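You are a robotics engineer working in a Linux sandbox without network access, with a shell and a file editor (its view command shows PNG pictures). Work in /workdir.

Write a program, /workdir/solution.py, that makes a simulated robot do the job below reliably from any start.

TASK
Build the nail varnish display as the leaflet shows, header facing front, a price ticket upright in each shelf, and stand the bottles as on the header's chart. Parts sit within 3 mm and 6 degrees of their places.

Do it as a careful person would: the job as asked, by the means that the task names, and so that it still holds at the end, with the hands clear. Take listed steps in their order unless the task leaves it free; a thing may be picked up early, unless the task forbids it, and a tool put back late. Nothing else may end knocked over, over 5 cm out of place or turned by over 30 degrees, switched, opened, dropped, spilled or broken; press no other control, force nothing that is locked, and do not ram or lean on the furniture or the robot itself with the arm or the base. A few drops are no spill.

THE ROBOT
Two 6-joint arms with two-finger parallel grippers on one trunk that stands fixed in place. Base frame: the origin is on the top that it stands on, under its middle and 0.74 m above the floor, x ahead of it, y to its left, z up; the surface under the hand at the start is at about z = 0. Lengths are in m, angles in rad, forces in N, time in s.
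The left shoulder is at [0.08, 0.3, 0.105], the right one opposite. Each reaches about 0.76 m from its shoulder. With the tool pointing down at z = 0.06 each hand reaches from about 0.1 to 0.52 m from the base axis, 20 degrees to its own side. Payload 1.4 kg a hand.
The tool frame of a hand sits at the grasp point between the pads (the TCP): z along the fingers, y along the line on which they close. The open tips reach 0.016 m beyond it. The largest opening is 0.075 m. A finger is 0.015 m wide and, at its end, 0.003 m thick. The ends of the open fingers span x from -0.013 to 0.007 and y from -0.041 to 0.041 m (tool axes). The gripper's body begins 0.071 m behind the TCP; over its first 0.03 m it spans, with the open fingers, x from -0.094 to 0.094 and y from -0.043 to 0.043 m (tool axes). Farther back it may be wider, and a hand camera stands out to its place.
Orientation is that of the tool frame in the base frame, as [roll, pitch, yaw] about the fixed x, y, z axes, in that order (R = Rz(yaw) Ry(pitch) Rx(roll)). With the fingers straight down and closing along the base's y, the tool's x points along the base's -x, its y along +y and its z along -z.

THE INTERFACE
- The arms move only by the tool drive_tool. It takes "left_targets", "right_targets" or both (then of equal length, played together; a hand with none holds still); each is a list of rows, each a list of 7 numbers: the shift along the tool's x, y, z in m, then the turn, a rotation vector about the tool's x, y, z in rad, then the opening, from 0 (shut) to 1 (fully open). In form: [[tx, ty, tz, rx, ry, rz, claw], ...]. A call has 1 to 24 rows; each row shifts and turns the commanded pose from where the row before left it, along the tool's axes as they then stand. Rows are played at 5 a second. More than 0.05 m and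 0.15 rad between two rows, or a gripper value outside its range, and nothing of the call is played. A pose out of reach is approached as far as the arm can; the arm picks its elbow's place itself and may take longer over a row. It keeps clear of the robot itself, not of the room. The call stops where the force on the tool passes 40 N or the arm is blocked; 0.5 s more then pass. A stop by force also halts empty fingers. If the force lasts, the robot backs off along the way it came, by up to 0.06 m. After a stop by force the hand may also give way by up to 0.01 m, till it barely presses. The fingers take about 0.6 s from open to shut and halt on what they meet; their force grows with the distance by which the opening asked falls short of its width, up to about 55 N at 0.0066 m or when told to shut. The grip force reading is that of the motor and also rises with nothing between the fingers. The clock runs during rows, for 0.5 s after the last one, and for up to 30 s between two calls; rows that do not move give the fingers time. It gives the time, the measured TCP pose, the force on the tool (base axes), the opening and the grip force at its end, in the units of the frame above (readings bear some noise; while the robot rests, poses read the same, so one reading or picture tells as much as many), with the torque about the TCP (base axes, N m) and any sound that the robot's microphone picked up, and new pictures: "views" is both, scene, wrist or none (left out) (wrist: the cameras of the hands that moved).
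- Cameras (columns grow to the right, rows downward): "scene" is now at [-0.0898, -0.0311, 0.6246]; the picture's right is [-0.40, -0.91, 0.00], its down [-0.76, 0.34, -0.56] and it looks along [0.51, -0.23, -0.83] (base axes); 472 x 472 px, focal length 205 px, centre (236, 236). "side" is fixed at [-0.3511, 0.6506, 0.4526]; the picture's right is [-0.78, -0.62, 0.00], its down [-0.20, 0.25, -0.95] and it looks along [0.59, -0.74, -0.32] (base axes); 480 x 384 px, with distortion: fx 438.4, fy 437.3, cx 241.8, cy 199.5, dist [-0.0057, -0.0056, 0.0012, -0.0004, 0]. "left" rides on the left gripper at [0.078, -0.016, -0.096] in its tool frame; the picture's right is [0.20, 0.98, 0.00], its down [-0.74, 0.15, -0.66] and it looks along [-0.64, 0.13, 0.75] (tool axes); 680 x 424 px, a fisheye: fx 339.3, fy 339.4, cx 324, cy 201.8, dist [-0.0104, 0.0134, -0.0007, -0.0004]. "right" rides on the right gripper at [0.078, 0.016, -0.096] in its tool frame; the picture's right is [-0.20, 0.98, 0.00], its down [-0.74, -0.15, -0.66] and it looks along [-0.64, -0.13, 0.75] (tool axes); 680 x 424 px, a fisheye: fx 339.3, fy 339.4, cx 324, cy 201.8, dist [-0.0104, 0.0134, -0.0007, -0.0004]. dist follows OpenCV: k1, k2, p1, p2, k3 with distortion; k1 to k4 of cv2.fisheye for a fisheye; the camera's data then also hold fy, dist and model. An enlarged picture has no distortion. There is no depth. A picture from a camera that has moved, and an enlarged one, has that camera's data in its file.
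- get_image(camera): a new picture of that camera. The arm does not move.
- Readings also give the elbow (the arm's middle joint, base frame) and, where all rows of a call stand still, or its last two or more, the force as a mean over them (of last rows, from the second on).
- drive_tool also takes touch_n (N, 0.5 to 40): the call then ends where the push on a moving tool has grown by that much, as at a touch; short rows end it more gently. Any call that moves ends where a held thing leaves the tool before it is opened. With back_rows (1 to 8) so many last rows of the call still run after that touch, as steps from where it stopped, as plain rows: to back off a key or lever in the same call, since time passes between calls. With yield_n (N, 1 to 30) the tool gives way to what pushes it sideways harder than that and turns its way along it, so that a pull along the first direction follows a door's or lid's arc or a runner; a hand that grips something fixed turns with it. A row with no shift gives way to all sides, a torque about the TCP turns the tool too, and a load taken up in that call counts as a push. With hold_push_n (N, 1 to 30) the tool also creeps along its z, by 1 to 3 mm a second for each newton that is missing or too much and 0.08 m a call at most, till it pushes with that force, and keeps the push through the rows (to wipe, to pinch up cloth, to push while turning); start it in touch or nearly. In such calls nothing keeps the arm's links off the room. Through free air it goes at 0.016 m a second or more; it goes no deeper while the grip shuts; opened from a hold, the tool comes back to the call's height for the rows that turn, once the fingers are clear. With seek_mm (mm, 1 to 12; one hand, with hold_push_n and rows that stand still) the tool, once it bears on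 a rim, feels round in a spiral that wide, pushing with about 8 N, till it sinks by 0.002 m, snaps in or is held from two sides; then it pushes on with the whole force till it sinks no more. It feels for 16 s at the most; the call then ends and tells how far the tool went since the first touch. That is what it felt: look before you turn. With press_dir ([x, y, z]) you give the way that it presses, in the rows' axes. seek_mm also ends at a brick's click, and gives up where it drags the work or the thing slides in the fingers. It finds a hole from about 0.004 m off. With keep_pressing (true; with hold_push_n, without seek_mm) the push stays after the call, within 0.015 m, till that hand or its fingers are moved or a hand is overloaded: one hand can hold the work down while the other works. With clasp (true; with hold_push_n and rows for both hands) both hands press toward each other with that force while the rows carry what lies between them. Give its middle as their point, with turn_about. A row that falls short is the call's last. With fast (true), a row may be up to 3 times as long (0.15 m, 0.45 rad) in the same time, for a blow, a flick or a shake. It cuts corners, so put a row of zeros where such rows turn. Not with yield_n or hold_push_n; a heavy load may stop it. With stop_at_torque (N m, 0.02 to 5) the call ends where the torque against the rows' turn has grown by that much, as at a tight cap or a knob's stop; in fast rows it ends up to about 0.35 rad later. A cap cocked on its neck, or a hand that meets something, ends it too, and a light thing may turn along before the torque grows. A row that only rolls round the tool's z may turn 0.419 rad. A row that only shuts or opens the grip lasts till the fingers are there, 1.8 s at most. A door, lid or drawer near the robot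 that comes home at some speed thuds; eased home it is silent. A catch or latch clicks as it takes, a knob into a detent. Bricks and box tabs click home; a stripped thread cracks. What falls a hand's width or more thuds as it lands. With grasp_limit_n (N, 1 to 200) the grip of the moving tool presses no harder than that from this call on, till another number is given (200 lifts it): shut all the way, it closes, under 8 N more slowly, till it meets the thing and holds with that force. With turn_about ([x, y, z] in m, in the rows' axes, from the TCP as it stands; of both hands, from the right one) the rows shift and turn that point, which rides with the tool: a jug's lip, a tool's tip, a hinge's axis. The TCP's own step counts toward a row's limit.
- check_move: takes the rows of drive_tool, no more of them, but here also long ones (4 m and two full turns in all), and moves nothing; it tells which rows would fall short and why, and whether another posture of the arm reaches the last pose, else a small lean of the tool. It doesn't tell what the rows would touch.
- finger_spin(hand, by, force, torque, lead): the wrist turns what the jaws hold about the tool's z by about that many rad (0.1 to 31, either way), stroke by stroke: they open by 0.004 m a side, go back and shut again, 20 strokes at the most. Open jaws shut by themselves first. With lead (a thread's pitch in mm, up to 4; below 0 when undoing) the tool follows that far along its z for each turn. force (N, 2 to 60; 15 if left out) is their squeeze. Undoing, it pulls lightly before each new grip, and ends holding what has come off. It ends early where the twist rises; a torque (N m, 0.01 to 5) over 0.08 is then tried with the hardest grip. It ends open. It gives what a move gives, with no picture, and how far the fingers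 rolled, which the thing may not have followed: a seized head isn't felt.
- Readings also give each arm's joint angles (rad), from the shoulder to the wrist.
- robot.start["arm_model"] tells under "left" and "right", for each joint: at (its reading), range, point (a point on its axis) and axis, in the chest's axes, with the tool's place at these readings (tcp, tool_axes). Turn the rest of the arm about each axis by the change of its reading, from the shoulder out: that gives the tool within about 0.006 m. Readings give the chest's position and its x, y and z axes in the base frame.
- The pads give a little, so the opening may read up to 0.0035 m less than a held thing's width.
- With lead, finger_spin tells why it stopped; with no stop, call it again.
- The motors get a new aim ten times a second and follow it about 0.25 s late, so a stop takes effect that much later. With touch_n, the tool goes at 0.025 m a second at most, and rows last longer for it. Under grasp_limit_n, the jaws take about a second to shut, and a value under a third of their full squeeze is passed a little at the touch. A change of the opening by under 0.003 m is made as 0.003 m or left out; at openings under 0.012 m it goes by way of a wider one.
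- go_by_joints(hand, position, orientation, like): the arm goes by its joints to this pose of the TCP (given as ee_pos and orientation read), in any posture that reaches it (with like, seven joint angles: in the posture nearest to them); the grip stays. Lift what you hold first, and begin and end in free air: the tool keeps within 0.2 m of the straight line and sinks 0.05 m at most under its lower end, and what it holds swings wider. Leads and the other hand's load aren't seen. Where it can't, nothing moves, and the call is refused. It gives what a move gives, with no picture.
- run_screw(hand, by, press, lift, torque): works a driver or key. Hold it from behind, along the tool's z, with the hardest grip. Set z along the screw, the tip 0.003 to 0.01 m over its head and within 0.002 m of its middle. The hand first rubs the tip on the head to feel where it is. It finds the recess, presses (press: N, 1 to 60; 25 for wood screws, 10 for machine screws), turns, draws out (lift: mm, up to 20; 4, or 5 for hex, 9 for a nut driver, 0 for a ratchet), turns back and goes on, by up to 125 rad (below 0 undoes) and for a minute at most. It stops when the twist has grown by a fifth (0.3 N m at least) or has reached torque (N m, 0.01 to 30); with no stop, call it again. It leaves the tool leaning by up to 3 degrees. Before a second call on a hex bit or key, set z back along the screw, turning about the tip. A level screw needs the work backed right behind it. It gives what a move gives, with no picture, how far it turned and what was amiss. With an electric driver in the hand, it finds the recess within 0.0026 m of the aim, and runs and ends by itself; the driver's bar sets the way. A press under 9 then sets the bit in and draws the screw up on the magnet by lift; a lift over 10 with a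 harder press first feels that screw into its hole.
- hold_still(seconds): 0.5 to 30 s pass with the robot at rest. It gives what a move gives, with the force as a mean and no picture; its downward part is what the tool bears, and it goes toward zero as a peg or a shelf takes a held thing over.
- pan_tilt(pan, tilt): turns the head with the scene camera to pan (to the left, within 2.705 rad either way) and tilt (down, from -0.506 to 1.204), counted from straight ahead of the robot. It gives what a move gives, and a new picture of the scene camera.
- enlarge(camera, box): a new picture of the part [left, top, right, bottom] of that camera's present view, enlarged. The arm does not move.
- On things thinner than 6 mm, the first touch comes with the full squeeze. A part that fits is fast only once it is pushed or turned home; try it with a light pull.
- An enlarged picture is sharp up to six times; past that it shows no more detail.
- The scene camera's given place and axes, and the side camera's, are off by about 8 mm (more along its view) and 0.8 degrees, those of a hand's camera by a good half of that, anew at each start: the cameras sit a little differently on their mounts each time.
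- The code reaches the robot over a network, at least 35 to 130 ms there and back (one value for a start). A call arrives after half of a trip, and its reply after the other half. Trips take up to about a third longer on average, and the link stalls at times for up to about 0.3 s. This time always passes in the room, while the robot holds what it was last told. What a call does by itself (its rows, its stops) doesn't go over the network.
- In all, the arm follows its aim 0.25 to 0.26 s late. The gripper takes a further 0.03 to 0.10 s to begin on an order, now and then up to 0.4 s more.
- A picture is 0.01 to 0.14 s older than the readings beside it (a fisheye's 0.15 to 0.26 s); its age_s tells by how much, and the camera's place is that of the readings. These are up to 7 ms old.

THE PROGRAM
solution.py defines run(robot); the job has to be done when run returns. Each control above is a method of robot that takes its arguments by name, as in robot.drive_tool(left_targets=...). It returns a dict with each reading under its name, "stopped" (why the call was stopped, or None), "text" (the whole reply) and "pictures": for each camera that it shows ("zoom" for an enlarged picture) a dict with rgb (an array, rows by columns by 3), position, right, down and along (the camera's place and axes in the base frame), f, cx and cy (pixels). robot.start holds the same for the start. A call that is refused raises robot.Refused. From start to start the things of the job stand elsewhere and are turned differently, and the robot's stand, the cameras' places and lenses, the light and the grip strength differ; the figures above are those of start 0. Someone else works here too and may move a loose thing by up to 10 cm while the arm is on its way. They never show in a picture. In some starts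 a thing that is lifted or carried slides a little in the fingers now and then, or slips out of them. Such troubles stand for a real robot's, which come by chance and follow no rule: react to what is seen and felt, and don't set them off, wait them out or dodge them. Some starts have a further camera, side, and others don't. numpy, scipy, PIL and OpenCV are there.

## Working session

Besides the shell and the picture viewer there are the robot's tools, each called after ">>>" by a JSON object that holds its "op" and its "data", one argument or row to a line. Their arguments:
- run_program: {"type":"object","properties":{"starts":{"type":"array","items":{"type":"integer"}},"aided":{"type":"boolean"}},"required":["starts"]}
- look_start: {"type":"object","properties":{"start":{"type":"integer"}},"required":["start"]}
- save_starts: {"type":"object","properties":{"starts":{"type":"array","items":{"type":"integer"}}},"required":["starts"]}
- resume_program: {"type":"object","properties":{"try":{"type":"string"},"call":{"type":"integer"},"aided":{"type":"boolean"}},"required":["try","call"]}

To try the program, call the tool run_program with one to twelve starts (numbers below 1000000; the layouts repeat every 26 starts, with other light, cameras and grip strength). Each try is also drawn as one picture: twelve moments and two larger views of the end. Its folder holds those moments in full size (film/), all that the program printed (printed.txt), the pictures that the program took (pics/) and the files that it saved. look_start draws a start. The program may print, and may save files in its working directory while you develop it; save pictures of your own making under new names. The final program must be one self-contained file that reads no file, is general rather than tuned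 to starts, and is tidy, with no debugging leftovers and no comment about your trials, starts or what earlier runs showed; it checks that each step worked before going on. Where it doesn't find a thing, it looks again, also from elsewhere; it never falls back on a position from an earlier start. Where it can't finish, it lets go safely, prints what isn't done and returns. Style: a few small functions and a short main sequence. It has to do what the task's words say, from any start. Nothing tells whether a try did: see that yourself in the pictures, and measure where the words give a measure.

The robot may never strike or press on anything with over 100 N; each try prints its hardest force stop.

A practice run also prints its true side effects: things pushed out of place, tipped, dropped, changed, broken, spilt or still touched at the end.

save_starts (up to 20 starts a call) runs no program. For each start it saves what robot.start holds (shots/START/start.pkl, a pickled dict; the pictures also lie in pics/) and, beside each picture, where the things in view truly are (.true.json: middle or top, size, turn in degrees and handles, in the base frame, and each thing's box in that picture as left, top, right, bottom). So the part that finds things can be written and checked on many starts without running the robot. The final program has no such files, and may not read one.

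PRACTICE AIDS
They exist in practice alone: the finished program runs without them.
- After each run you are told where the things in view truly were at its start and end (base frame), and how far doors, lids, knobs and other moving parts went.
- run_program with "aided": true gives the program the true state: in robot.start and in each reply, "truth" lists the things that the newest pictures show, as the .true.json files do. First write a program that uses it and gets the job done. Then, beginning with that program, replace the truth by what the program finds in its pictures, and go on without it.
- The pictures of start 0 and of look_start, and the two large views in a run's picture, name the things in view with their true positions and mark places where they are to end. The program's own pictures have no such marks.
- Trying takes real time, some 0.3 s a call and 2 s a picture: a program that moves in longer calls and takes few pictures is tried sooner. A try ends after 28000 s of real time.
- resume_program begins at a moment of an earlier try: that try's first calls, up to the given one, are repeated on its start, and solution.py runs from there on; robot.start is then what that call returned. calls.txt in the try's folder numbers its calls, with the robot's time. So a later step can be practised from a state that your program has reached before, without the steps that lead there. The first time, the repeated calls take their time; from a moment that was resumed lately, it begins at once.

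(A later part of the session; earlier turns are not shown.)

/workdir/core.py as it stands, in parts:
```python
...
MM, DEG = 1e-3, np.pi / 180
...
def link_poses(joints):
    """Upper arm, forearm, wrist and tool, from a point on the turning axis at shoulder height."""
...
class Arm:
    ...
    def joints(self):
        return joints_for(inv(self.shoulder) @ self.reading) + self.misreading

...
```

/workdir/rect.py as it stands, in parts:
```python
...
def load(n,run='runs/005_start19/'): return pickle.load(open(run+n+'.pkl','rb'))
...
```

```bash
cd /workdir; awk '$1>=396 && $1<=447' runs/041_start211/joints.txt; echo; awk '$1>=415 && $1<=465' runs/041_start229/joints.txt; cat m2.py; OMP_NUM_THREADS=1 python3 m2.py 041 211:63 211:64 211:65 229:62 229:63 229:64
```

```text
398 left 26 | 0.00 -27.00 70.00 15.00 0.00 0.00 | -0.39 -0.29 0.20 0.99 -1.03 -0.72 | -0.01 0.06 -0.99 0.30 -0.56 -0.18 | 0.20 -0.80 -1.70 | 56.6 0
402 right 48 | 40.44 38.83 87.15 -25.66 28.33 3.41 | -0.33 0.26 -0.78 0.61 -0.19 -0.19 | -0.09 0.88 -0.67 0.13 0.02 0.12 | 0.70 0.30 0.40 | 22.8 0
405 right 12 | 41.26 38.81 86.70 -24.93 26.73 3.29 | -0.30 0.36 -0.44 -0.18 0.06 -0.14 | -0.09 0.88 -0.67 0.13 0.02 0.12 | -1.50 -1.10 0.60 | 22.8 0
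407 right 10 | 41.26 38.81 86.70 -24.93 26.73 3.29 | 0.00 0.33 0.28 -0.30 -0.05 -0.10 | 0.15 0.60 -0.32 0.27 -0.03 0.23 | -0.20 -0.40 -0.10 | 22.8 0
409 right 11 | 41.26 38.81 86.70 -24.93 26.73 3.29 | -0.08 0.26 0.37 0.24 -0.05 0.04 | 0.15 0.43 -0.46 0.42 -0.01 0.28 | -0.40 -0.70 0.10 | 22.8 0
411 right 21 | 43.75 50.06 68.88 -18.57 24.28 3.79 | -0.09 -0.67 0.07 -0.35 0.12 -0.04 | 0.17 0.34 -0.59 0.34 0.01 0.27 | -2.20 -2.20 -0.40 | 22.8 0
413 right 12 | 43.75 50.06 68.88 -18.57 24.28 3.79 | -0.05 -0.04 -0.43 0.12 0.11 -0.02 | 0.24 0.88 -0.65 0.62 -0.09 0.30 | 0.20 -0.30 1.10 | 22.8 0
415 right 10 | 43.75 50.06 68.88 -18.57 24.28 3.79 | 0.00 -0.02 -0.26 0.49 -0.04 -0.02 | 0.27 0.90 -0.43 0.56 -0.14 0.32 | -0.60 -1.10 0.70 | 22.8 0
417 right 3 | 43.75 50.06 68.85 -18.51 24.28 3.78 | 0.02 -0.01 -0.22 0.41 -0.05 -0.01 | 0.27 0.90 -0.40 0.50 -0.14 0.32 | -1.10 -1.00 1.00 | 0.0 0
419 right 3 | 43.85 50.62 69.03 -18.35 24.13 3.83 | -0.07 -0.57 -0.39 0.23 0.08 -0.06 | 0.17 0.34 -0.59 0.34 0.01 0.27 | -0.20 -1.40 0.80 | 23.0 0
421 right 18 | 41.09 37.97 87.66 -24.82 26.86 3.22 | 0.19 1.46 -0.07 -0.44 -0.00 -0.16 | 0.17 0.34 -0.59 0.34 0.01 0.27 | -0.70 -0.30 -1.20 | 23.0 0
423 right 3 | 41.09 37.97 87.66 -24.82 26.86 3.22 | 0.22 1.44 -0.09 -0.42 -0.08 -0.14 | 0.17 0.34 -0.59 0.34 0.01 0.27 | 0.10 0.30 -0.50 | 23.0 0
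427 right 28 | 42.18 42.50 80.15 -22.15 25.82 3.47 | -0.02 0.24 -1.06 0.36 -0.01 0.28 | 0.17 0.34 -0.59 0.34 0.01 0.27 | 2.30 2.60 1.40 | 23.0 0
430 right 12 | 43.35 42.47 80.05 -22.12 21.92 2.71 | 0.14 0.21 -0.20 0.38 -0.11 0.20 | 0.17 0.34 -0.59 0.34 0.01 0.27 | -2.00 -1.20 -0.30 | 23.0 0
432 right 10 | 43.35 42.47 80.05 -22.12 21.92 2.71 | 0.07 0.23 -0.65 0.49 0.03 -0.16 | 0.06 0.17 -0.43 0.03 0.09 0.11 | -0.40 0.30 -0.40 | 23.0 0
434 right 21 | 45.35 55.22 59.02 -13.98 19.96 3.09 | -0.87 -2.27 -0.28 5.10 1.36 -0.02 | 0.03 0.07 -0.15 -0.18 0.08 0.17 | -1.40 -5.50 7.00 | 23.0 0
436 right 13 | 45.35 55.22 59.02 -13.98 19.96 3.09 | -0.71 -1.98 1.05 2.91 0.91 0.16 | 0.73 1.50 0.08 -1.50 -1.01 0.19 | -4.70 -10.10 7.90 | 23.0 0
438 right 12 | 45.35 55.22 59.02 -13.98 19.96 3.09 | -0.69 -1.49 -0.07 4.02 0.85 0.17 | 1.09 1.50 -0.45 -1.50 -1.46 0.11 | -6.10 -13.90 7.10 | 23.0 0
440 right 3 | 46.40 56.64 58.72 -15.30 18.42 3.03 | -1.74 -2.91 0.23 5.34 2.39 0.23 | 0.03 0.07 -0.15 -0.18 0.08 0.17 | -7.40 -12.50 6.50 | 23.0 0
442 right 18 | 42.40 40.09 80.52 -17.68 23.02 2.72 | 0.20 1.20 0.18 0.67 -0.07 0.01 | 0.03 0.07 -0.15 -0.18 0.08 0.17 | 1.60 1.70 -0.50 | 23.0 0
444 right 3 | 42.40 40.09 80.52 -17.68 23.02 2.72 | 0.18 1.18 0.14 0.73 -0.06 0.00 | 0.03 0.07 -0.15 -0.18 0.08 0.17 | 2.00 0.80 -1.60 | 23.0 0
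446 right 12 | 44.28 40.73 82.71 -23.09 20.49 -0.07 | -0.18 0.49 -0.05 0.65 0.35 0.08 | 0.03 0.07 -0.15 -0.18 0.08 0.17 | 1.60 0.60 -0.10 | 23.0 0

417 right 3 | 18.47 11.75 89.38 60.41 7.55 -20.52 | 0.24 0.27 0.50 -0.06 0.09 0.09 | -0.13 0.89 -1.50 0.93 0.34 -0.38 | 2.40 0.30 1.20 | 23.5 0
419 right 23 | 8.17 49.26 44.39 72.91 60.99 -81.51 | -0.15 -3.58 5.15 -3.07 -0.11 0.61 | -0.13 0.89 -1.50 0.93 0.34 -0.38 | -0.50 0.20 1.90 | 23.5 0
422 right 12 | 8.34 51.08 41.35 74.57 61.28 -81.05 | -0.24 -2.91 5.02 -2.96 -0.32 0.32 | -0.13 0.89 -1.50 0.93 0.34 -0.38 | 0.80 0.90 0.80 | 23.5 0
424 right 11 | 8.34 51.08 41.35 74.57 61.28 -81.05 | -0.23 -2.13 5.78 -2.57 -0.06 -0.37 | 0.06 1.50 -1.50 1.50 0.60 -0.64 | -0.50 -0.20 0.30 | 23.5 0
426 right 12 | 8.34 51.08 41.35 74.57 61.28 -81.05 | -0.03 -1.61 4.12 -2.08 0.06 -0.14 | 0.18 1.50 -1.50 1.50 0.63 -0.45 | -2.40 0.00 -0.10 | 23.5 0
428 right 21 | 13.74 53.28 42.70 66.29 59.01 -71.10 | -0.30 -1.66 4.07 -1.63 1.04 -0.32 | 0.19 1.50 -1.50 1.50 0.61 -0.40 | -5.20 -1.60 -1.20 | 23.5 0
430 right 11 | 13.74 53.28 42.70 66.29 59.01 -71.10 | -0.01 -1.12 4.00 -1.31 -0.16 -0.31 | 0.43 1.50 -1.50 1.50 -0.22 -0.15 | 2.50 -0.90 1.60 | 23.5 0
432 right 12 | 13.74 53.28 42.70 66.29 59.01 -71.10 | 0.11 -1.32 4.92 -2.36 -0.34 0.40 | 0.43 1.50 -1.50 1.50 -0.14 0.01 | 1.00 0.00 -1.20 | 23.5 0
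434 right 3 | 13.99 53.28 42.70 66.29 58.26 -70.69 | -0.15 -1.22 4.76 -2.20 0.50 -0.09 | 0.19 1.50 -1.50 1.50 0.61 -0.40 | 1.70 0.30 0.50 | 23.5 0
436 right 18 | 8.01 50.17 44.94 73.96 60.97 -81.61 | 0.25 -0.28 4.42 -1.88 -0.31 0.19 | 0.19 1.50 -1.50 1.50 0.61 -0.40 | 0.90 1.10 -0.90 | 23.5 0
438 right 3 | 8.01 50.17 44.94 73.96 60.97 -81.61 | 0.25 -0.32 4.45 -1.91 -0.31 0.16 | 0.19 1.50 -1.50 1.50 0.61 -0.40 | 1.00 -0.10 -0.10 | 23.5 0
440 right 14 | 7.97 50.16 48.25 69.26 61.34 -81.82 | 0.02 -0.52 2.88 -0.76 0.84 -0.23 | 0.19 1.50 -1.50 1.50 0.61 -0.40 | -0.90 0.70 -0.90 | 23.5 0
443 right 3 | 7.97 50.16 48.25 69.26 61.34 -81.82 | 0.02 -0.52 2.88 -0.76 0.84 -0.23 | 0.19 1.50 -1.50 1.50 0.61 -0.40 | -1.40 0.30 -0.40 | 23.5 0
447 right 26 | 7.63 53.05 48.82 56.74 80.63 -68.40 | 0.01 -1.89 5.58 -4.89 0.41 1.76 | 0.19 1.50 -1.50 1.50 0.61 -0.40 | 2.40 -1.70 -0.30 | 23.5 0
450 right 14 | 9.05 57.89 38.41 65.24 78.86 -67.51 | -0.07 -3.23 7.61 -4.81 0.73 0.68 | 0.19 1.50 -1.50 1.50 0.61 -0.40 | 0.80 -1.00 0.30 | 23.5 0
452 right 11 | 9.05 57.89 38.41 65.24 78.86 -67.51 | -0.08 -2.34 9.22 -5.61 0.22 0.40 | 0.25 1.50 -1.50 1.50 0.02 -0.95 | -3.00 0.60 -2.00 | 23.5 0
454 right 15 | 9.05 57.89 38.41 65.24 78.86 -67.51 | -0.05 -2.06 6.60 -4.02 0.08 -0.44 | 0.29 1.50 -1.50 1.50 -0.09 -1.15 | 3.80 -0.80 0.20 | 23.5 0
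456 right 21 | 14.65 50.33 57.73 31.41 76.05 -44.93 | -0.10 0.73 2.99 -1.05 0.05 -0.78 | 0.31 1.50 -1.50 1.50 -0.12 -0.99 | 3.70 0.20 0.30 | 23.5 0
458 right 15 | 14.65 50.33 57.73 31.41 76.05 -44.93 | 0.14 0.62 1.74 -1.22 -0.13 0.02 | 0.38 0.91 -1.50 1.50 -0.16 -0.36 | 4.80 -0.40 -0.50 | 23.5 0
460 right 13 | 14.65 50.33 57.73 31.41 76.05 -44.93 | 0.14 0.33 2.08 -1.78 -0.37 0.31 | 0.31 0.60 -1.50 1.50 -0.09 -0.38 | 4.30 1.00 0.70 | 23.5 0
462 right 3 | 14.65 49.43 57.73 31.41 76.08 -44.31 | 0.13 1.23 2.08 -1.74 -0.38 -0.34 | 0.31 1.50 -1.50 1.50 -0.12 -0.99 | 5.00 -0.30 0.20 | 23.5 0
464 right 18 | 8.74 58.10 40.38 65.18 78.60 -68.75 | 0.22 -3.12 6.91 -4.49 -1.09 0.20 | 0.31 1.50 -1.50 1.50 -0.12 -0.99 | 0.40 -0.30 1.30 | 23.5 0
"""m2.py run start name name ... -> pics/a.png"""
import sys,glob,cv2,numpy as np
from dbg import stack
ims=[]
for a in sys.argv[2:]:
    s,n=a.split(':');f=glob.glob('runs/%s_start%s*/looks/%s*.jpg'%(sys.argv[1],s,n))[0];im=cv2.imread(f)
    if im.shape[1]>1000: im=im[150:850,150:1500];im=cv2.resize(im,None,fx=1000/1350,fy=1000/1350,interpolation=cv2.INTER_AREA)[:500];parts=[im[:,:500].copy(),im[:,500:].copy()]
    else: parts=[cv2.resize(im,(500,500),interpolation=cv2.INTER_AREA)]
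    cv2.putText(parts[0],a,(5,20),0,.6,(0,255,255),2);ims+=parts
cv2.imwrite('pics/a.png',stack(ims,2 if len(ims)<5 else 3 if len(ims) in(5,6) and not any('s' in a for a in sys.argv[2:]) else 4))Traceback (most recent call last):
  File "/workdir/m2.py", line 6, in <module>
    s,n=a.split(':');f=glob.glob('runs/%s_start%s*/looks/%s*.jpg'%(sys.argv[1],s,n))[0];im=cv2.imread(f)
                       ~~~~~~~~~~~~~~~~~~~~~~~~~~~~~~~~~~~~~~~~~~~~~~~~~~~~~~~~~~~~~^^^
IndexError: list index out of range
```

View /workdir/pics/a.png

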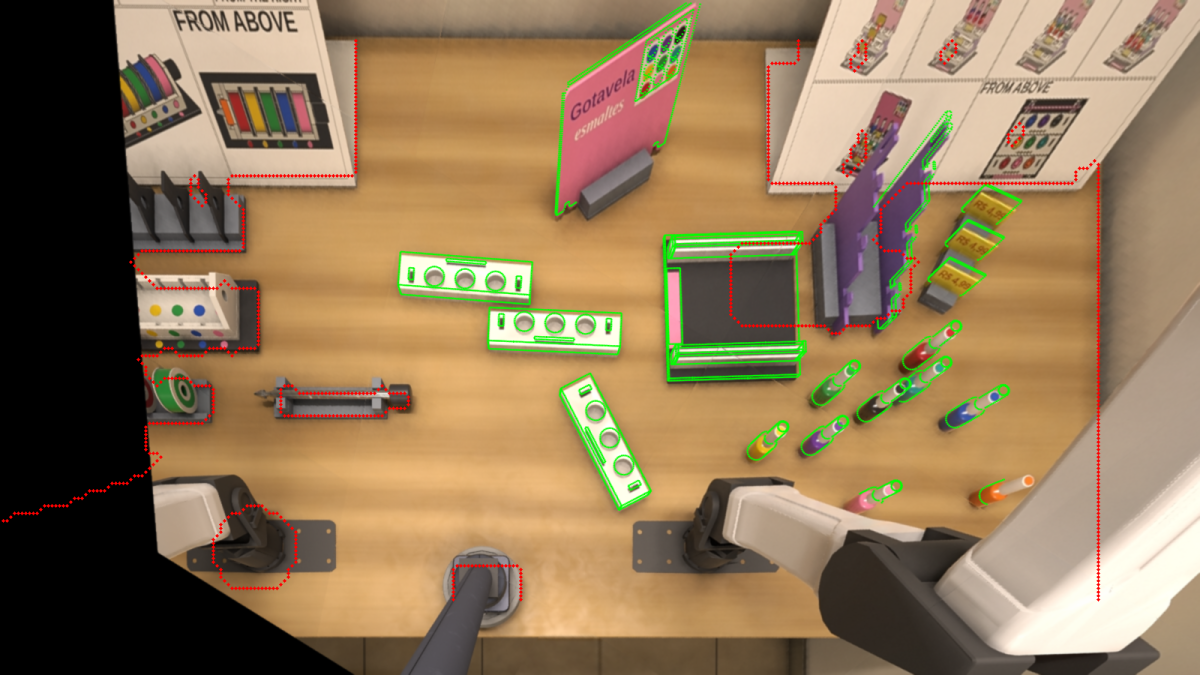

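```bash
cd /workdir; OMP_NUM_THREADS=1 python3 m2.py 041 211:063 211:064 211:065 229:062 229:063 229:064
```

```text
(no output)
```

View /workdir/pics/a.png

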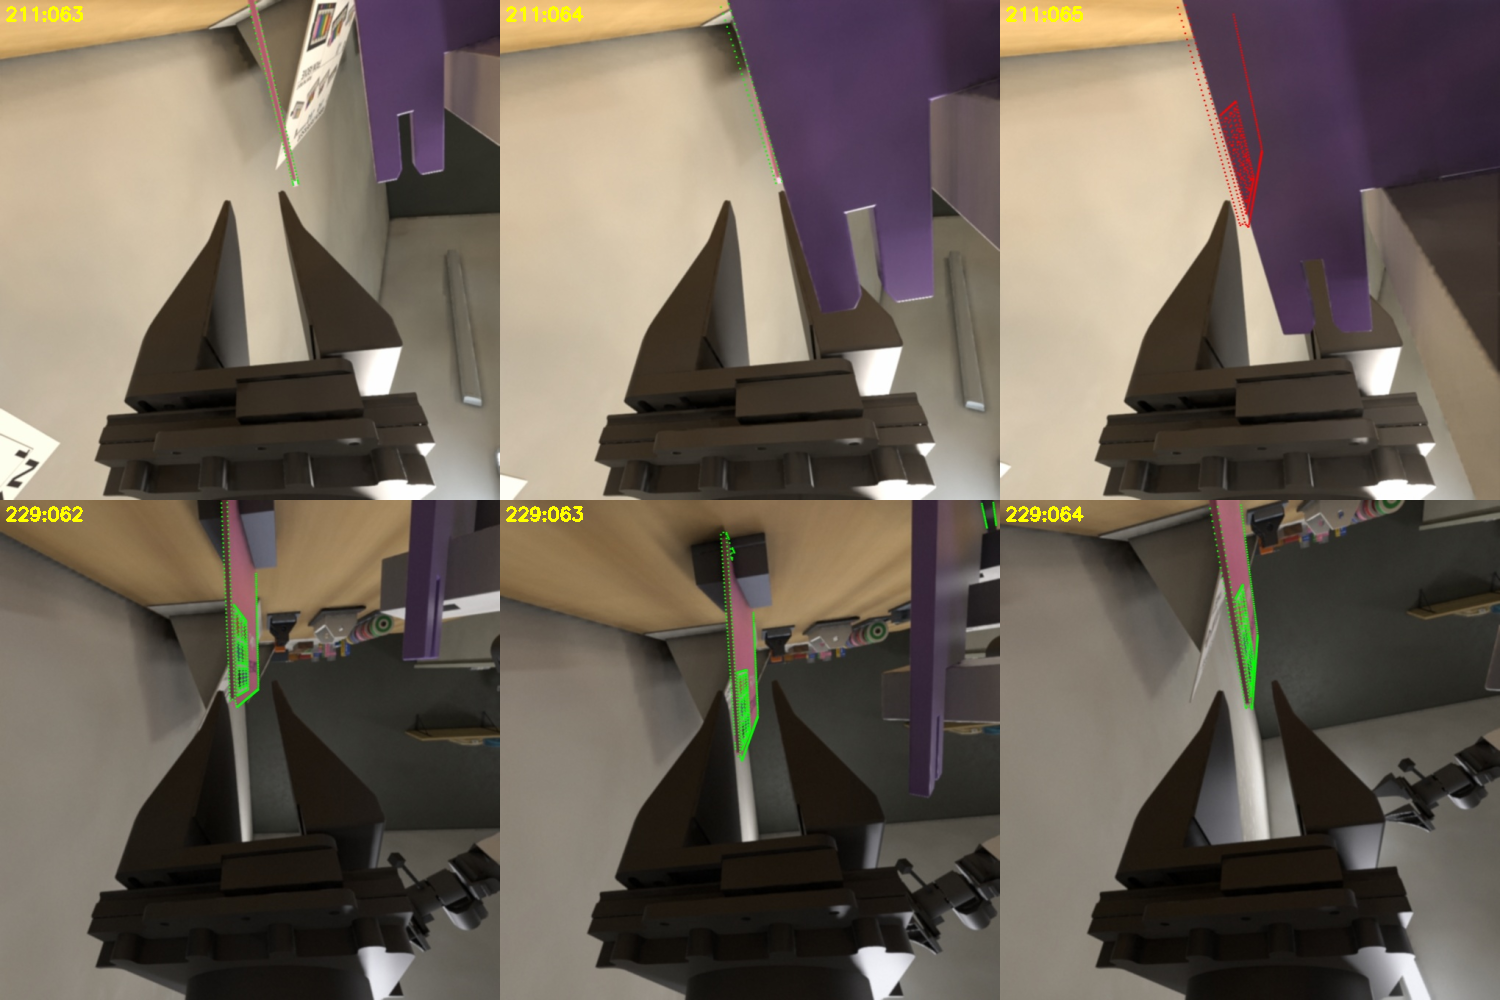

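```bash
cd /workdir; cat > t43.py <<'E'
import glob,numpy as np
rows=[]
for f in glob.glob('runs/04*/joints.txt')+glob.glob('runs/03*/joints.txt'):
    for l in open(f):
        p=l.split('|')
        try:
            q=np.array(p[1].split(),float);e=np.array(p[2].split(),float);b=np.array(p[3].split(),float)
        except: continue
        if int(p[0].split()[2])>8: rows.append(np.r_[q,e-b,int(p[5].split()[1]),int(f.split('start')[1][:3].strip('/j'))])
r=np.array(rows)
for lo in range(25,130,5):
    m=(r[:,2]>=lo)&(r[:,2]<lo+5)&(r[:,12]==0)
    if m.sum(): print(lo,m.sum(),'med',np.round(np.median(r[m,6:12],0),1),'p90 e3',np.round(np.percentile(r[m,8],[10,90]),1),sorted(set(r[m,13].astype(int)))[:9] if lo<62 else '')
m=(r[:,2]<65)
for s in sorted(set(r[m,13])):
    k=m&(r[:,13]==s)&(r[:,12]==0)
    print(s,[(int(a[2]),round(a[8],1),int(a[3]),int(a[4])) for a in r[k][::max(1,k.sum()//8)]])
E
python3 t43.py; grep -n "header\|holder" runs/041_start211/*.txt | grep -v "log.txt" | head; ls runs/041_start211 | head -50
```

```text
30 3 med [-0.1 -1.1  2.  -1.   0.1 -0.2] p90 e3 [2.  3.4] [np.int64(208)]
35 18 med [-0.2 -3.5  6.7 -4.1  0.2  0.3] p90 e3 [-0.8  9.1] [np.int64(190), np.int64(208), np.int64(229)]
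40 14 med [-0.1 -3.   6.2 -3.7 -0.4  0.4] p90 e3 [0.1 7.3] [np.int64(190), np.int64(222), np.int64(229)]
45 27 med [ 0.  -1.   1.6 -0.8 -0.1  0. ] p90 e3 [0.1 5.7] [np.int64(190), np.int64(208), np.int64(211), np.int64(213), np.int64(215), np.int64(222), np.int64(229)]
50 18 med [ 0.3 -1.1  0.6 -0.4 -0.4  0.4] p90 e3 [-1.2  5. ] [np.int64(208), np.int64(209), np.int64(212), np.int64(213), np.int64(215), np.int64(229)]
55 66 med [-0.2 -0.8  0.8 -0.4  0.1  0. ] p90 e3 [-0.3  2.2] [np.int64(190), np.int64(205), np.int64(208), np.int64(211), np.int64(212), np.int64(213), np.int64(215), np.int64(222), np.int64(229)]
60 242 med [-0.1 -0.3  1.3 -0.5  0.2 -0.2] p90 e3 [0.2 2.4] [np.int64(205), np.int64(208), np.int64(209), np.int64(211), np.int64(212), np.int64(213), np.int64(215), np.int64(229)]
65 46 med [-0.1 -0.6  0.4 -0.1  0.  -0. ] p90 e3 [-0.2  1.4] 
70 188 med [ 0.4 -0.3  0.4  0.8 -0.3 -0.2] p90 e3 [-0.5  1.2] 
75 64 med [-0.1 -0.4  0.2  0.   0.1 -0.2] p90 e3 [-0.4  1.1] 
80 34 med [ 0.1 -0.5  0.7 -0.3 -0.1 -0.1] p90 e3 [-0.4  1.3] 
85 37 med [-0.2 -0.6  0.3 -0.4 -0.  -0.2] p90 e3 [-0.5  1.5] 
90 67 med [-0.2 -0.5  0.3 -0.2 -0.  -0.2] p90 e3 [-0.4  1.5] 
95 74 med [-0.2 -0.2  0.2  0.   0.1 -0.2] p90 e3 [-0.4  1.1] 
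100 61 med [ 0.  -0.3  0.1 -0.2 -0.  -0.1] p90 e3 [-1.   1.1] 
105 72 med [ 0.  -0.3  0.1  0.1 -0.  -0. ] p90 e3 [-0.6  1.2] 
110 46 med [-0.  -0.1  0.2 -0.2  0.   0. ] p90 e3 [-0.5  0.8] 
115 56 med [ 0.1  0.   0.2 -0.1 -0.1 -0.2] p90 e3 [-0.7  1.2] 
120 47 med [ 0.1 -0.  -0.2 -0.   0.  -0.2] p90 e3 [-0.9  0.3] 
125 43 med [ 0.   0.1 -0.3 -0.   0.1  0.1] p90 e3 [-0.7  0.4] 
190.0 [(36, np.float64(-0.2), 67, -23), (38, np.float64(-1.1), 64, -29), (38, np.float64(-0.3), 64, -29), (13, np.float64(1.3), 81, -28), (13, np.float64(0.9), 81, -28), (13, np.float64(0.9), 81, -28), (39, np.float64(0.2), 69, -29), (45, np.float64(-0.8), 64, -27), (36, np.float64(-0.8), 71, -5), (58, np.float64(-0.3), 58, -2), (39, np.float64(-0.9), 72, -6), (39, np.float64(0.5), 72, -6), (42, np.float64(-0.2), 68, -6)]
205.0 [(61, np.float64(1.2), 73, -8), (57, np.float64(0.8), 75, -8), (58, np.float64(1.9), 75, -8), (61, np.float64(1.1), 72, -7), (64, np.float64(1.8), 71, -8), (64, np.float64(1.4), 71, -8), (64, np.float64(1.8), 71, -8), (64, np.float64(1.7), 71, -8), (64, np.float64(1.8), 71, -8)]
208.0 [(57, np.float64(0.9), 80, 19), (56, np.float64(0.1), 50, -20), (48, np.float64(3.4), 53, 42), (33, np.float64(2.0), 58, 39), (39, np.float64(2.7), 65, 43), (47, np.float64(3.5), 59, 42), (49, np.float64(1.2), 51, 40), (56, np.float64(1.3), 78, 0)]
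209.0 [(61, np.float64(0.5), 83, 30), (62, np.float64(-1.1), 82, -52), (62, np.float64(-1.2), 82, -52), (62, np.float64(-1.4), 82, -52), (62, np.float64(-1.2), 82, -52), (53, np.float64(-1.7), 86, -50), (53, np.float64(-1.4), 86, -50)]
211.0 [(55, np.float64(1.6), 73, 0), (64, np.float64(0.0), 78, -21), (59, np.float64(1.3), 54, 5), (63, np.float64(0.4), 65, -9), (63, np.float64(0.2), 65, -9), (58, np.float64(0.8), 53, 29), (58, np.float64(1.6), 53, 29), (59, np.float64(-0.1), -13, 19), (59, np.float64(0.4), -13, 19)]
212.0 [(63, np.float64(0.6), 64, 15), (55, np.float64(0.3), 69, -5), (51, np.float64(0.4), 67, -1), (50, np.float64(1.3), 62, 26), (60, np.float64(1.6), 74, -14), (63, np.float64(1.3), 70, -14), (63, np.float64(1.6), 70, -14)]
213.0 [(46, np.float64(1.0), 79, -10), (56, np.float64(0.3), 77, 0), (58, np.float64(-0.1), 75, 0), (58, np.float64(-0.8), 75, 0), (58, np.float64(0.5), 75, 0), (63, np.float64(-1.0), 70, 0), (63, np.float64(-0.0), 66, -47), (64, np.float64(-0.5), 65, -47), (64, np.float64(-1.5), 65, -47), (64, np.float64(-1.3), 65, -47), (57, np.float64(-0.4), 79, -3), (52, np.float64(0.1), 83, -4), (52, np.float64(-0.1), 83, -4), (50, np.float64(-0.4), 85, -4)]
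215.0 [(61, np.float64(0.9), 72, 16), (63, np.float64(1.5), 53, -36), (61, np.float64(0.7), 63, -25), (53, np.float64(1.7), 65, -16), (57, np.float64(2.1), 61, -27), (62, np.float64(2.1), 60, 4), (57, np.float64(2.5), 43, -27), (55, np.float64(-0.1), 46, -11), (58, np.float64(1.7), 54, 5)]
222.0 [(56, np.float64(0.4), 48, 0), (55, np.float64(0.9), 45, 8), (46, np.float64(0.8), 55, -34), (57, np.float64(0.9), 44, 24), (55, np.float64(-0.6), 26, -21), (49, np.float64(-0.1), 75, -30), (43, np.float64(-0.6), 79, -30), (43, np.float64(0.9), 79, -30), (49, np.float64(1.6), 73, -30), (49, np.float64(0.2), 73, -30), (49, np.float64(-0.0), 73, -30)]
229.0 [(51, np.float64(0.5), 74, 27), (44, np.float64(6.6), 72, 60), (42, np.float64(5.6), 66, 59), (48, np.float64(4.4), 69, 61), (38, np.float64(8.1), 65, 78), (40, np.float64(8.4), 65, 78), (38, np.float64(7.9), 73, 59), (42, np.float64(7.2), 72, 59), (50, np.float64(6.9), 53, 43), (37, np.float64(6.8), 57, 40)]
calls.txt
film
film.png
joints.txt
log.txt
looks
pics
printed.txt
solution.py
w173.pkl
w223.pkl
w272.pkl
w312.pkl
w350.pkl
w392.pkl
w451.pkl
w89.pkl
```

```bash
cd /workdir; sed -n '417,433p' runs/041_start229/calls.txt | cut -c1-300; python3 - <<'E'
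import pickle,sys
sys.path.insert(0,'/workdir')
from dbg import *
w=pickle.load(open('runs/041_start229/w415.pkl','rb'))
a=w.arms[1]
np.set_printoptions(precision=2,suppress=True)
print('stand',a.errors[:3]/MM,a.errors[3:6]/DEG,'cam',a.errors[6:9]/MM,a.errors[9:12]/DEG,'joints',a.errors[12:18]/DEG)
q=np.array([8.34,51.08,41.35,74.57,61.28,-81.05])*DEG
T=a.shoulder@link_poses(q-a.misreading)[3];print(T, np.linalg.norm(T[:3,3]-a.shoulder[:3,3]))
s=pickle.load(open('shots/21/start.pkl','rb'));print(s['arm_model']['right'])
E
```

```text
417 698.6 s drive_tool
418 698.8 s check_move
419 704.0 s drive_tool
420 704.3 s enlarge
421 704.7 s check_move
422 707.7 s drive_tool
423 707.9 s check_move
424 710.7 s drive_tool
425 710.8 s check_move
426 713.8 s drive_tool
427 713.9 s check_move
428 718.7 s drive_tool
429 718.8 s check_move
430 721.7 s drive_tool
431 721.8 s check_move
432 724.8 s drive_tool
433 724.9 s check_move
stand [  0.4  -12.78  -1.15] [-0.34 -0.18 -1.31] cam [-3.88 -0.63 -7.19] [0.11 0.1  0.04] joints [ 0.57 -0.13  0.29 -0.82  1.08  0.55]
[[ 0.11 -0.99 -0.01  0.55]
 [-0.48 -0.06  0.87 -0.11]
 [-0.87 -0.09 -0.49  0.13]
 [ 0.    0.    0.    1.  ]] 0.5233489521242913
{'at': [-1.08996, 0.38816, 0.0, 1.3919, 1.36293, 1.57935, -1.07268], 'range': [[-2.58309, 3.01942], [-1.53589, 2.05949], [0.0, 0.0], [0.03491, 3.05433], [-1.53589, 1.53589], [0.03491, 3.10669], [-2.05949, 2.05949]], 'point': [[0.06, -0.3, -0.0409], [0.0693, -0.3177, 0.0], [0.0693, -0.3177, 0.0], [0.1155, -0.4063, 0.2444], [0.2321, -0.6298, 0.2522], [0.2503, -0.6648, 0.1781], [0.2318, -0.6298, 0.1429]], 'axis': [[0.0, 0.0, 1.0], [0.8866, 0.4626, 0.0], [0.0, 0.0, 0.0], [0.8866, 0.4626, 0.0], [0.8866, 0.4626, 0.0], [-0.4626, 0.8866, 0.0015], [-0.0082, -0.0026, -1.0]], 'slides': [False, False, False, False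, False, False, False], 'tcp': [0.1867, -0.6294, 0.0122], 'tool_axes': [[-0.9998, 0.0172, 0.0081], [0.0172, 0.9999, -0.0027], [-0.0082, -0.0026, -1.0]]}
```

```bash
cd /workdir; grep -n "TEXT\|STOPPED\|TROUBLE\|settle\|SITE" runs/041_start229/log.txt | cut -c1-220 | head -40; grep right runs/041_start229/joints.txt | awk '$3>8' | sed -n '8,200p' | awk 'NR%2==0' | cut -c1-150
```

```text
28: 575  172 c101 SITE (407 -175 0 y-133)
32: 643  263 c137 SITE (394 -162 0 y-141)
39: 700  323 c168   settle 6 1.7 -4.1 2.7 0.7 0.0 -0.3 bias [-0.   1.  -1.5  1.2 -0.3 -0.2]
62: 799  426 c236   settle 6 4.9 1.7 3.0 -0.4 1.1 0.1 bias [ 0.5  1.1 -1.5  0.8  0.1  0.3]
63: 801  431 c240 TROUBLE in grab the fingers missed the side
93: 913  573 c335   settle 6 3.8 -0.5 1.5 0.1 0.8 0.0 bias [-0.3  1.1 -1.5  1.1  0.2 -0.4]
97: 936  603 c351   settle 6 6.0 1.2 2.3 -0.1 1.1 0.1 bias [-0.4  0.6 -1.5  0.8  0.4 -0.7]
111: 985  670 c395   settle 6 5.6 1.2 3.8 -0.2 0.9 0.1 bias [-0.1  0.9 -1.5  0.9  0.3 -0.4]
124:1025  714 c426   settle 6 4.5 4.5 2.0 -0.2 -0.0 0.3 bias [ 0.2  1.5 -1.5  1.5  0.6 -0.4]
125:1033  725 c432   settle 6 11.2 6.8 5.4 -0.6 0.5 1.4 bias [ 0.4  1.5 -1.5  1.5 -0.  -0.1]
126:1037  731 c436 TROUBLE in grab the fingers missed the header
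129:1041  736 c441 TROUBLE in grab the header is not where it was
132:1051  755 c454   settle 6 12.2 3.5 1.6 -0.1 -0.0 0.1 bias [ 0.3  1.5 -1.5  1.5 -0.1 -1. ]
133:1057  767 c460   settle 6 13.0 0.8 3.1 0.0 0.4 0.9 bias [ 0.3  0.5 -1.5  1.5  0.  -0.5]
134:1060  773 c464 TROUBLE in grab the fingers missed the header
137:1071  793 c477   settle 6 10.5 6.2 6.0 -0.4 0.2 0.9 bias [ 0.3  1.5 -1.5  1.5 -0.2 -0.5]
138:1077  804 c483   settle 6 9.4 7.0 4.9 -0.7 0.1 0.9 bias [ 0.1  1.5 -1.5  1.5 -0.2 -0.4]
139:1080  810 c487 TROUBLE in grab the fingers missed the header
142:1085  817 c492 TROUBLE in grab the header is not where it was
145:1090  824 c497 TROUBLE in grab the header is not where it was
148:1100  840 c508   settle 6 12.7 7.5 7.2 -0.9 0.8 1.0 bias [-0.   1.5 -1.5  1.5  0.3 -0.3]
149:1106  851 c514   settle 6 6.4 4.1 1.6 -0.1 0.3 0.3 bias [ 0.1  1.5 -1.5  1.5  0.1 -0.3]
150:1109  857 c518 TROUBLE in grab the fingers missed the header
49 right 20 | 0.00 -27.00 70.00 15.00 0.00 0.00 | -1.23 -0.23 0.11 1.02 1.42 1.16 | 0.00 0.00 0.00 0.00 0.00 0.00 | 0.00 1.30 -0.60 | 75.0 0
92 right 24 | 0.00 -27.00 70.00 15.00 0.00 0.00 | -2.70 -0.31 0.75 0.56 1.55 0.46 | 0.00 0.00 0.00 0.00 0.00 0.00 | -1.40 -1.10 -2.40 | 75.0 0
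112 right 12 | 2.48 23.73 91.26 65.05 0.19 19.67 | -0.49 -0.82 0.34 0.15 0.12 -0.50 | 0.00 0.00 0.00 0.00 0.00 0.00 | -0.80 -0.80 0.70 | 35.0 0
116 right 10 | 2.48 23.73 91.26 65.05 0.19 19.67 | 0.03 0.14 -0.35 -0.11 -0.06 0.02 | 0.39 0.68 -0.48 -0.14 -0.07 0.46 | 1.70 -0.30 0.80 | 35.0 0
130 right 112 | 32.34 35.95 78.43 65.57 0.19 -105.90 | 0.27 0.24 0.10 -0.69 2.22 7.16 | 0.39 0.73 -0.45 -0.03 -0.05 0.47 | 3.70 6.00 4.40 | 14.0 0
143 right 30 | -20.74 10.31 98.91 43.52 12.62 -22.76 | -0.53 0.14 0.33 0.12 0.08 -0.40 | 0.39 0.73 -0.45 -0.03 -0.05 0.47 | -2.40 0.40 -0.10 | 25.0 0
148 right 11 | -20.51 10.56 99.44 42.25 12.69 -22.62 | -0.03 0.35 0.59 -0.41 0.08 0.24 | 0.58 0.64 -1.13 0.55 -0.06 0.49 | -0.80 -0.30 -1.20 | 25.0 0
152 right 18 | -19.12 15.82 101.12 35.06 12.04 -21.37 | 0.07 -0.25 -0.29 0.30 0.17 -0.09 | 0.53 0.33 -1.31 0.71 -0.13 0.30 | 0.10 0.20 -0.50 | 25.0 0
161 right 29 | 31.24 35.20 63.49 75.99 -29.48 79.87 | 0.45 -1.20 1.54 -0.35 0.39 0.41 | 0.48 0.53 -1.07 0.47 -0.26 0.37 | -4.70 -3.40 -3.10 | 4.3 1
166 right 21 | 31.30 35.01 63.87 75.91 -29.79 79.96 | 0.20 -0.29 1.33 -0.46 -0.04 0.06 | 0.07 0.80 -1.50 0.95 -0.36 -0.10 | -2.60 -1.60 -1.70 | 4.3 1
173 right 30 | 32.23 35.60 67.38 72.71 -32.07 81.10 | -0.10 -1.27 -0.08 1.30 0.40 -0.13 | -0.02 1.02 -1.50 1.18 -0.31 -0.16 | 0.80 0.60 5.30 | 4.3 1
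182 right 32 | 32.85 36.79 65.92 73.66 -34.45 81.25 | -0.10 -1.31 -0.65 1.64 0.47 -0.45 | -0.02 1.02 -1.50 1.18 -0.31 -0.16 | -3.50 -2.70 2.50 | 4.3 1
191 right 31 | 32.68 36.11 67.00 72.50 -34.14 80.88 | -0.16 -1.54 -0.30 1.59 -0.03 -0.51 | -0.02 1.02 -1.50 1.18 -0.31 -0.16 | 3.40 0.80 8.50 | 4.3 1
200 right 32 | 32.81 35.82 67.35 72.37 -33.60 81.39 | -0.01 -1.45 0.05 1.20 0.20 -0.06 | -0.02 1.02 -1.50 1.18 -0.31 -0.16 | -0.70 -1.80 3.60 | 4.3 1
207 right 12 | 32.39 35.25 70.04 69.65 -32.29 80.98 | -0.09 -0.02 0.33 0.34 -0.18 0.36 | -0.02 1.02 -1.50 1.18 -0.31 -0.16 | -1.10 -1.50 0.00 | 4.3 1
216 right 15 | 35.69 35.35 61.54 80.80 -32.68 85.19 | -0.06 -0.51 1.21 0.02 -0.14 0.03 | -0.02 1.02 -1.50 1.18 -0.31 -0.16 | -3.90 -2.60 -1.70 | 25.4 
226 right 11 | -10.46 15.84 90.00 54.75 5.34 -14.56 | -0.45 -0.25 0.35 0.59 -0.18 -0.29 | -0.02 1.02 -1.50 1.18 -0.31 -0.16 | -0.50 1.30 0.60 | 25.4 0
230 right 10 | -10.46 15.84 90.00 54.75 5.34 -14.56 | -0.13 0.25 0.17 0.03 -0.20 -0.02 | 0.40 1.30 -1.50 0.68 -0.08 0.14 | -0.10 -0.10 -0.70 | 25.4 0
234 right 10 | -9.88 19.69 93.71 47.14 5.15 -14.02 | -0.10 0.10 0.58 0.15 0.06 -0.18 | 0.51 1.29 -1.50 1.07 0.14 0.23 | -3.40 0.40 -0.60 | 25.4 0
240 right 15 | -10.45 16.02 89.68 56.10 5.46 -14.57 | 0.36 0.70 0.68 -0.58 -0.08 0.38 | 0.44 1.21 -1.50 0.66 -0.01 0.15 | 0.00 0.30 -1.90 | 25.4 0
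247 right 11 | -10.35 15.82 90.09 54.64 5.43 -14.53 | 0.20 0.10 -0.15 0.43 -0.05 0.05 | 0.44 1.21 -1.50 0.66 -0.01 0.15 | -0.50 0.00 0.50 | 25.4 0
253 right 14 | -9.79 18.97 87.90 53.64 5.24 -14.00 | -0.18 0.71 0.69 -0.32 -0.11 0.02 | 0.44 1.50 -1.50 0.41 -0.06 0.37 | -3.00 -0.10 -1.60 | 4.3 1
259 right 21 | 21.33 4.47 104.40 64.65 -18.46 70.65 | 0.32 0.83 0.34 -0.02 0.16 0.58 | 0.44 1.50 -1.50 0.41 -0.06 0.37 | 0.20 -0.70 -0.50 | 4.3 1
263 right 20 | 21.33 4.47 104.40 64.65 -18.46 70.65 | 0.01 0.39 -0.38 0.30 -0.12 0.08 | 0.10 0.68 -1.50 0.43 -0.15 -0.15 | 1.10 0.70 0.20 | 4.3 1
270 right 13 | 21.41 5.51 109.70 58.44 -18.45 70.71 | 0.02 -0.14 0.20 -0.17 0.04 -0.15 | 0.10 0.62 -1.44 0.38 -0.13 -0.17 | 0.90 0.30 -0.90 | 4.3 1
279 right 15 | 24.34 3.11 102.92 68.10 -19.07 73.80 | 0.11 0.10 0.45 -0.59 0.07 0.04 | 0.10 0.62 -1.44 0.38 -0.13 -0.17 | 1.20 0.20 -0.30 | 25.4 0
289 right 11 | 67.93 -29.06 143.27 53.28 16.94 -52.38 | 0.88 0.60 -0.68 -0.16 -0.68 0.87 | 0.10 0.62 -1.44 0.38 -0.13 -0.17 | 1.60 1.40 -0.80 | 57.3 0
293 right 15 | 70.42 -26.32 147.20 45.89 16.39 -49.84 | 0.45 -0.03 -0.20 0.18 0.17 0.26 | -0.68 0.12 -0.91 0.63 0.52 -1.02 | -0.20 1.70 0.80 | 57.3 0
302 right 26 | 35.08 9.48 104.89 45.36 1.75 -4.75 | -0.81 -0.59 0.57 0.52 0.41 -1.28 | -1.03 0.14 -0.74 0.48 0.38 -1.23 | -0.40 -0.80 -0.40 | 42.1 1
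307 right 21 | 35.14 9.71 104.54 45.44 1.81 -4.61 | -0.07 -0.16 0.34 0.01 -0.12 -0.04 | -0.32 0.57 -1.50 0.34 0.25 -0.42 | -0.20 0.10 -1.00 | 42.1 1
314 right 29 | 33.82 10.84 107.92 40.98 2.28 -6.07 | -0.06 0.12 0.24 -0.30 0.18 -0.08 | -0.25 0.64 -1.50 0.29 0.32 -0.37 | -1.70 -1.00 -1.40 | 42.1 1
323 right 12 | 33.55 7.03 107.02 44.80 2.45 -6.37 | 0.01 0.18 0.49 -0.71 0.13 -0.04 | -0.25 0.64 -1.50 0.29 0.32 -0.37 | 1.50 0.90 -0.50 | 57.1 0
331 right 11 | 54.45 38.67 70.22 50.88 -2.18 7.07 | 0.08 -0.48 0.44 -0.86 0.16 -0.02 | -0.25 0.64 -1.50 0.29 0.32 -0.37 | 0.90 1.10 1.80 | 57.1 0
335 right 10 | 54.45 38.67 70.22 50.88 -2.18 7.07 | -0.01 0.11 0.32 0.37 0.00 0.06 | -0.32 1.15 -1.50 1.21 0.21 -0.33 | -2.40 -1.00 0.10 | 57.1 0
341 right 10 | 54.33 41.09 68.56 50.12 -2.14 6.96 | 0.01 0.21 1.61 -0.52 -0.03 -0.01 | -0.43 1.28 -1.50 1.18 0.19 -0.41 | -1.10 -2.40 -1.30 | 42.3 1
347 right 22 | 27.29 10.19 98.02 52.54 4.59 -11.86 | 0.06 0.63 1.03 0.14 -0.09 0.27 | -0.43 1.28 -1.50 1.18 0.19 -0.41 | 0.60 -0.10 -1.00 | 42.3 1
351 right 22 | 27.29 10.19 98.02 52.54 4.59 -11.86 | 0.09 -0.00 0.79 0.34 -0.17 0.12 | -0.41 0.61 -1.50 0.90 0.32 -0.65 | 0.80 0.70 -1.10 | 42.3 1
358 right 11 | 26.15 11.28 102.74 46.73 4.92 -12.86 | -0.04 -0.48 -0.11 0.33 0.00 0.02 | -0.44 0.61 -1.50 0.78 0.38 -0.69 | 1.00 0.70 1.90 | 42.3 1
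370 right 21 | 56.52 3.74 117.59 42.20 12.05 -35.58 | 0.65 0.00 0.02 0.01 0.23 0.72 | -0.44 0.61 -1.50 0.78 0.38 -0.69 | -1.90 -0.30 -0.40 | 57.3 0
375 right 10 | 56.60 4.34 117.84 41.30 12.45 -35.27 | 0.24 0.27 0.34 -0.31 -0.10 0.18 | -0.58 0.21 -1.23 1.04 0.32 -0.78 | -1.20 -1.50 -1.30 | 57.3 0
379 right 15 | 57.56 7.50 119.79 35.98 12.18 -34.32 | -0.33 -0.23 -0.30 0.19 0.09 -0.17 | -0.73 0.06 -1.37 1.15 0.38 -0.87 | 0.60 0.00 0.10 | 57.3 0
385 right 10 | 57.55 6.48 118.01 38.78 12.18 -34.33 | -0.06 0.84 -0.02 0.43 -0.07 -0.01 | -0.39 0.10 -1.25 1.16 0.27 -0.71 | 1.20 0.80 -0.60 | 42.5 1
391 right 22 | 20.20 13.55 88.38 59.48 7.05 -18.57 | -0.17 -0.63 1.16 0.37 -0.11 -0.29 | -0.39 0.10 -1.25 1.16 0.27 -0.71 | -1.60 -0.40 -2.10 | 42.5 1
395 right 21 | 20.20 13.55 88.38 59.48 7.05 -18.57 | 0.01 -0.11 1.25 -0.24 -0.08 -0.01 | -0.13 0.85 -1.50 0.85 0.31 -0.39 | 1.90 0.20 -0.20 | 42.5 1
402 right 11 | 18.79 14.31 93.37 53.92 7.33 -19.81 | -0.01 -1.20 0.39 0.12 0.20 0.03 | -0.13 0.89 -1.50 0.93 0.34 -0.38 | -0.20 -0.20 4.80 | 42.5 1
414 right 12 | 18.47 11.75 89.38 60.41 7.55 -20.52 | 0.25 0.33 0.44 -0.02 0.05 0.14 | -0.13 0.89 -1.50 0.93 0.34 -0.38 | 0.80 -0.10 -0.50 | 57.5 0
422 right 12 | 8.34 51.08 41.35 74.57 61.28 -81.05 | -0.24 -2.91 5.02 -2.96 -0.32 0.32 | -0.13 0.89 -1.50 0.93 0.34 -0.38 | 0.80 0.90 0.80 | 23.5 0
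426 right 12 | 8.34 51.08 41.35 74.57 61.28 -81.05 | -0.03 -1.61 4.12 -2.08 0.06 -0.14 | 0.18 1.50 -1.50 1.50 0.63 -0.45 | -2.40 0.00 -0.10 | 23.5 0
430 right 11 | 13.74 53.28 42.70 66.29 59.01 -71.10 | -0.01 -1.12 4.00 -1.31 -0.16 -0.31 | 0.43 1.50 -1.50 1.50 -0.22 -0.15 | 2.50 -0.90 1.60 | 23.5 0
436 right 18 | 8.01 50.17 44.94 73.96 60.97 -81.61 | 0.25 -0.28 4.42 -1.88 -0.31 0.19 | 0.19 1.50 -1.50 1.50 0.61 -0.40 | 0.90 1.10 -0.90 | 23.5 0
447 right 26 | 7.63 53.05 48.82 56.74 80.63 -68.40 | 0.01 -1.89 5.58 -4.89 0.41 1.76 | 0.19 1.50 -1.50 1.50 0.61 -0.40 | 2.40 -1.70 -0.30 | 23.5 0
452 right 11 | 9.05 57.89 38.41 65.24 78.86 -67.51 | -0.08 -2.34 9.22 -5.61 0.22 0.40 | 0.25 1.50 -1.50 1.50 0.02 -0.95 | -3.00 0.60 -2.00 | 23.5 0
456 right 21 | 14.65 50.33 57.73 31.41 76.05 -44.93 | -0.10 0.73 2.99 -1.05 0.05 -0.78 | 0.31 1.50 -1.50 1.50 -0.12 -0.99 | 3.70 0.20 0.30 | 23.5 0
460 right 13 | 14.65 50.33 57.73 31.41 76.05 -44.93 | 0.14 0.33 2.08 -1.78 -0.37 0.31 | 0.31 0.60 -1.50 1.50 -0.09 -0.38 | 4.30 1.00 0.70 | 23.5 0
470 right 36 | 10.54 52.92 47.85 66.04 60.00 -78.43 | 0.10 -2.14 4.99 -2.38 0.34 -0.53 | 0.31 1.50 -1.50 1.50 -0.12 -0.99 | -3.00 -0.50 -0.30 | 23.5 0
475 right 11 | 11.23 58.17 38.07 73.03 59.48 -76.84 | 0.05 -1.88 6.01 -3.43 -0.03 0.12 | 0.40 1.50 -1.50 1.50 -0.23 -0.38 | 2.50 -0.60 0.60 | 23.5 0
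479 right 20 | 16.22 56.07 48.53 56.68 58.21 -67.50 | 0.13 -0.07 3.45 -1.92 -0.21 -0.14 | 0.34 1.50 -1.50 1.50 -0.17 -0.55 | 0.90 1.00 -0.40 | 23.5 0
483 right 13 | 16.22 56.07 48.53 56.68 58.21 -67.50 | 0.07 -0.90 3.92 -1.82 0.15 -0.13 | 0.16 1.50 -1.50 1.50 -0.10 -0.48 | 2.10 0.80 0.20 | 23.5 0
491 right 22 | 7.85 58.57 39.57 72.20 71.17 -79.91 | 0.21 -2.43 6.25 -3.23 -0.12 -0.24 | 0.34 1.50 -1.50 1.50 -0.17 -0.55 | -1.70 0.60 0.10 | 23.5 0
501 right 16 | 24.29 42.18 48.17 55.98 43.81 -58.08 | 0.38 -1.23 3.29 -1.34 -0.17 -0.01 | 0.34 1.50 -1.50 1.50 -0.17 -0.55 | -2.40 -0.60 -0.10 | 23.5 
506 right 15 | 24.86 41.48 50.30 53.85 43.77 -57.71 | 0.20 -0.83 3.15 -1.33 -0.43 0.06 | 0.11 1.50 -1.50 1.50 0.03 -0.31 | 1.80 0.00 2.10 | 23.5 0
510 right 20 | 29.03 52.27 37.22 57.25 40.99 -53.47 | -0.12 -3.75 7.72 -3.59 0.38 -0.02 | -0.02 1.50 -1.50 1.50 0.34 -0.33 | -1.20 -0.60 -0.20 | 23.5 
514 right 11 | 29.03 52.27 37.22 57.25 40.99 -53.47 | -0.07 -2.08 5.10 -2.60 -0.10 -0.05 | 0.10 1.50 -1.50 1.50 0.05 -0.35 | 0.20 1.10 1.50 | 23.5 0
520 right 24 | 0.00 -27.00 70.00 15.00 0.00 0.00 | 0.79 -0.60 0.22 2.08 -0.12 -1.37 | -0.02 1.50 -1.50 1.50 0.34 -0.33 | 0.00 1.10 2.00 | 23.5 0
```

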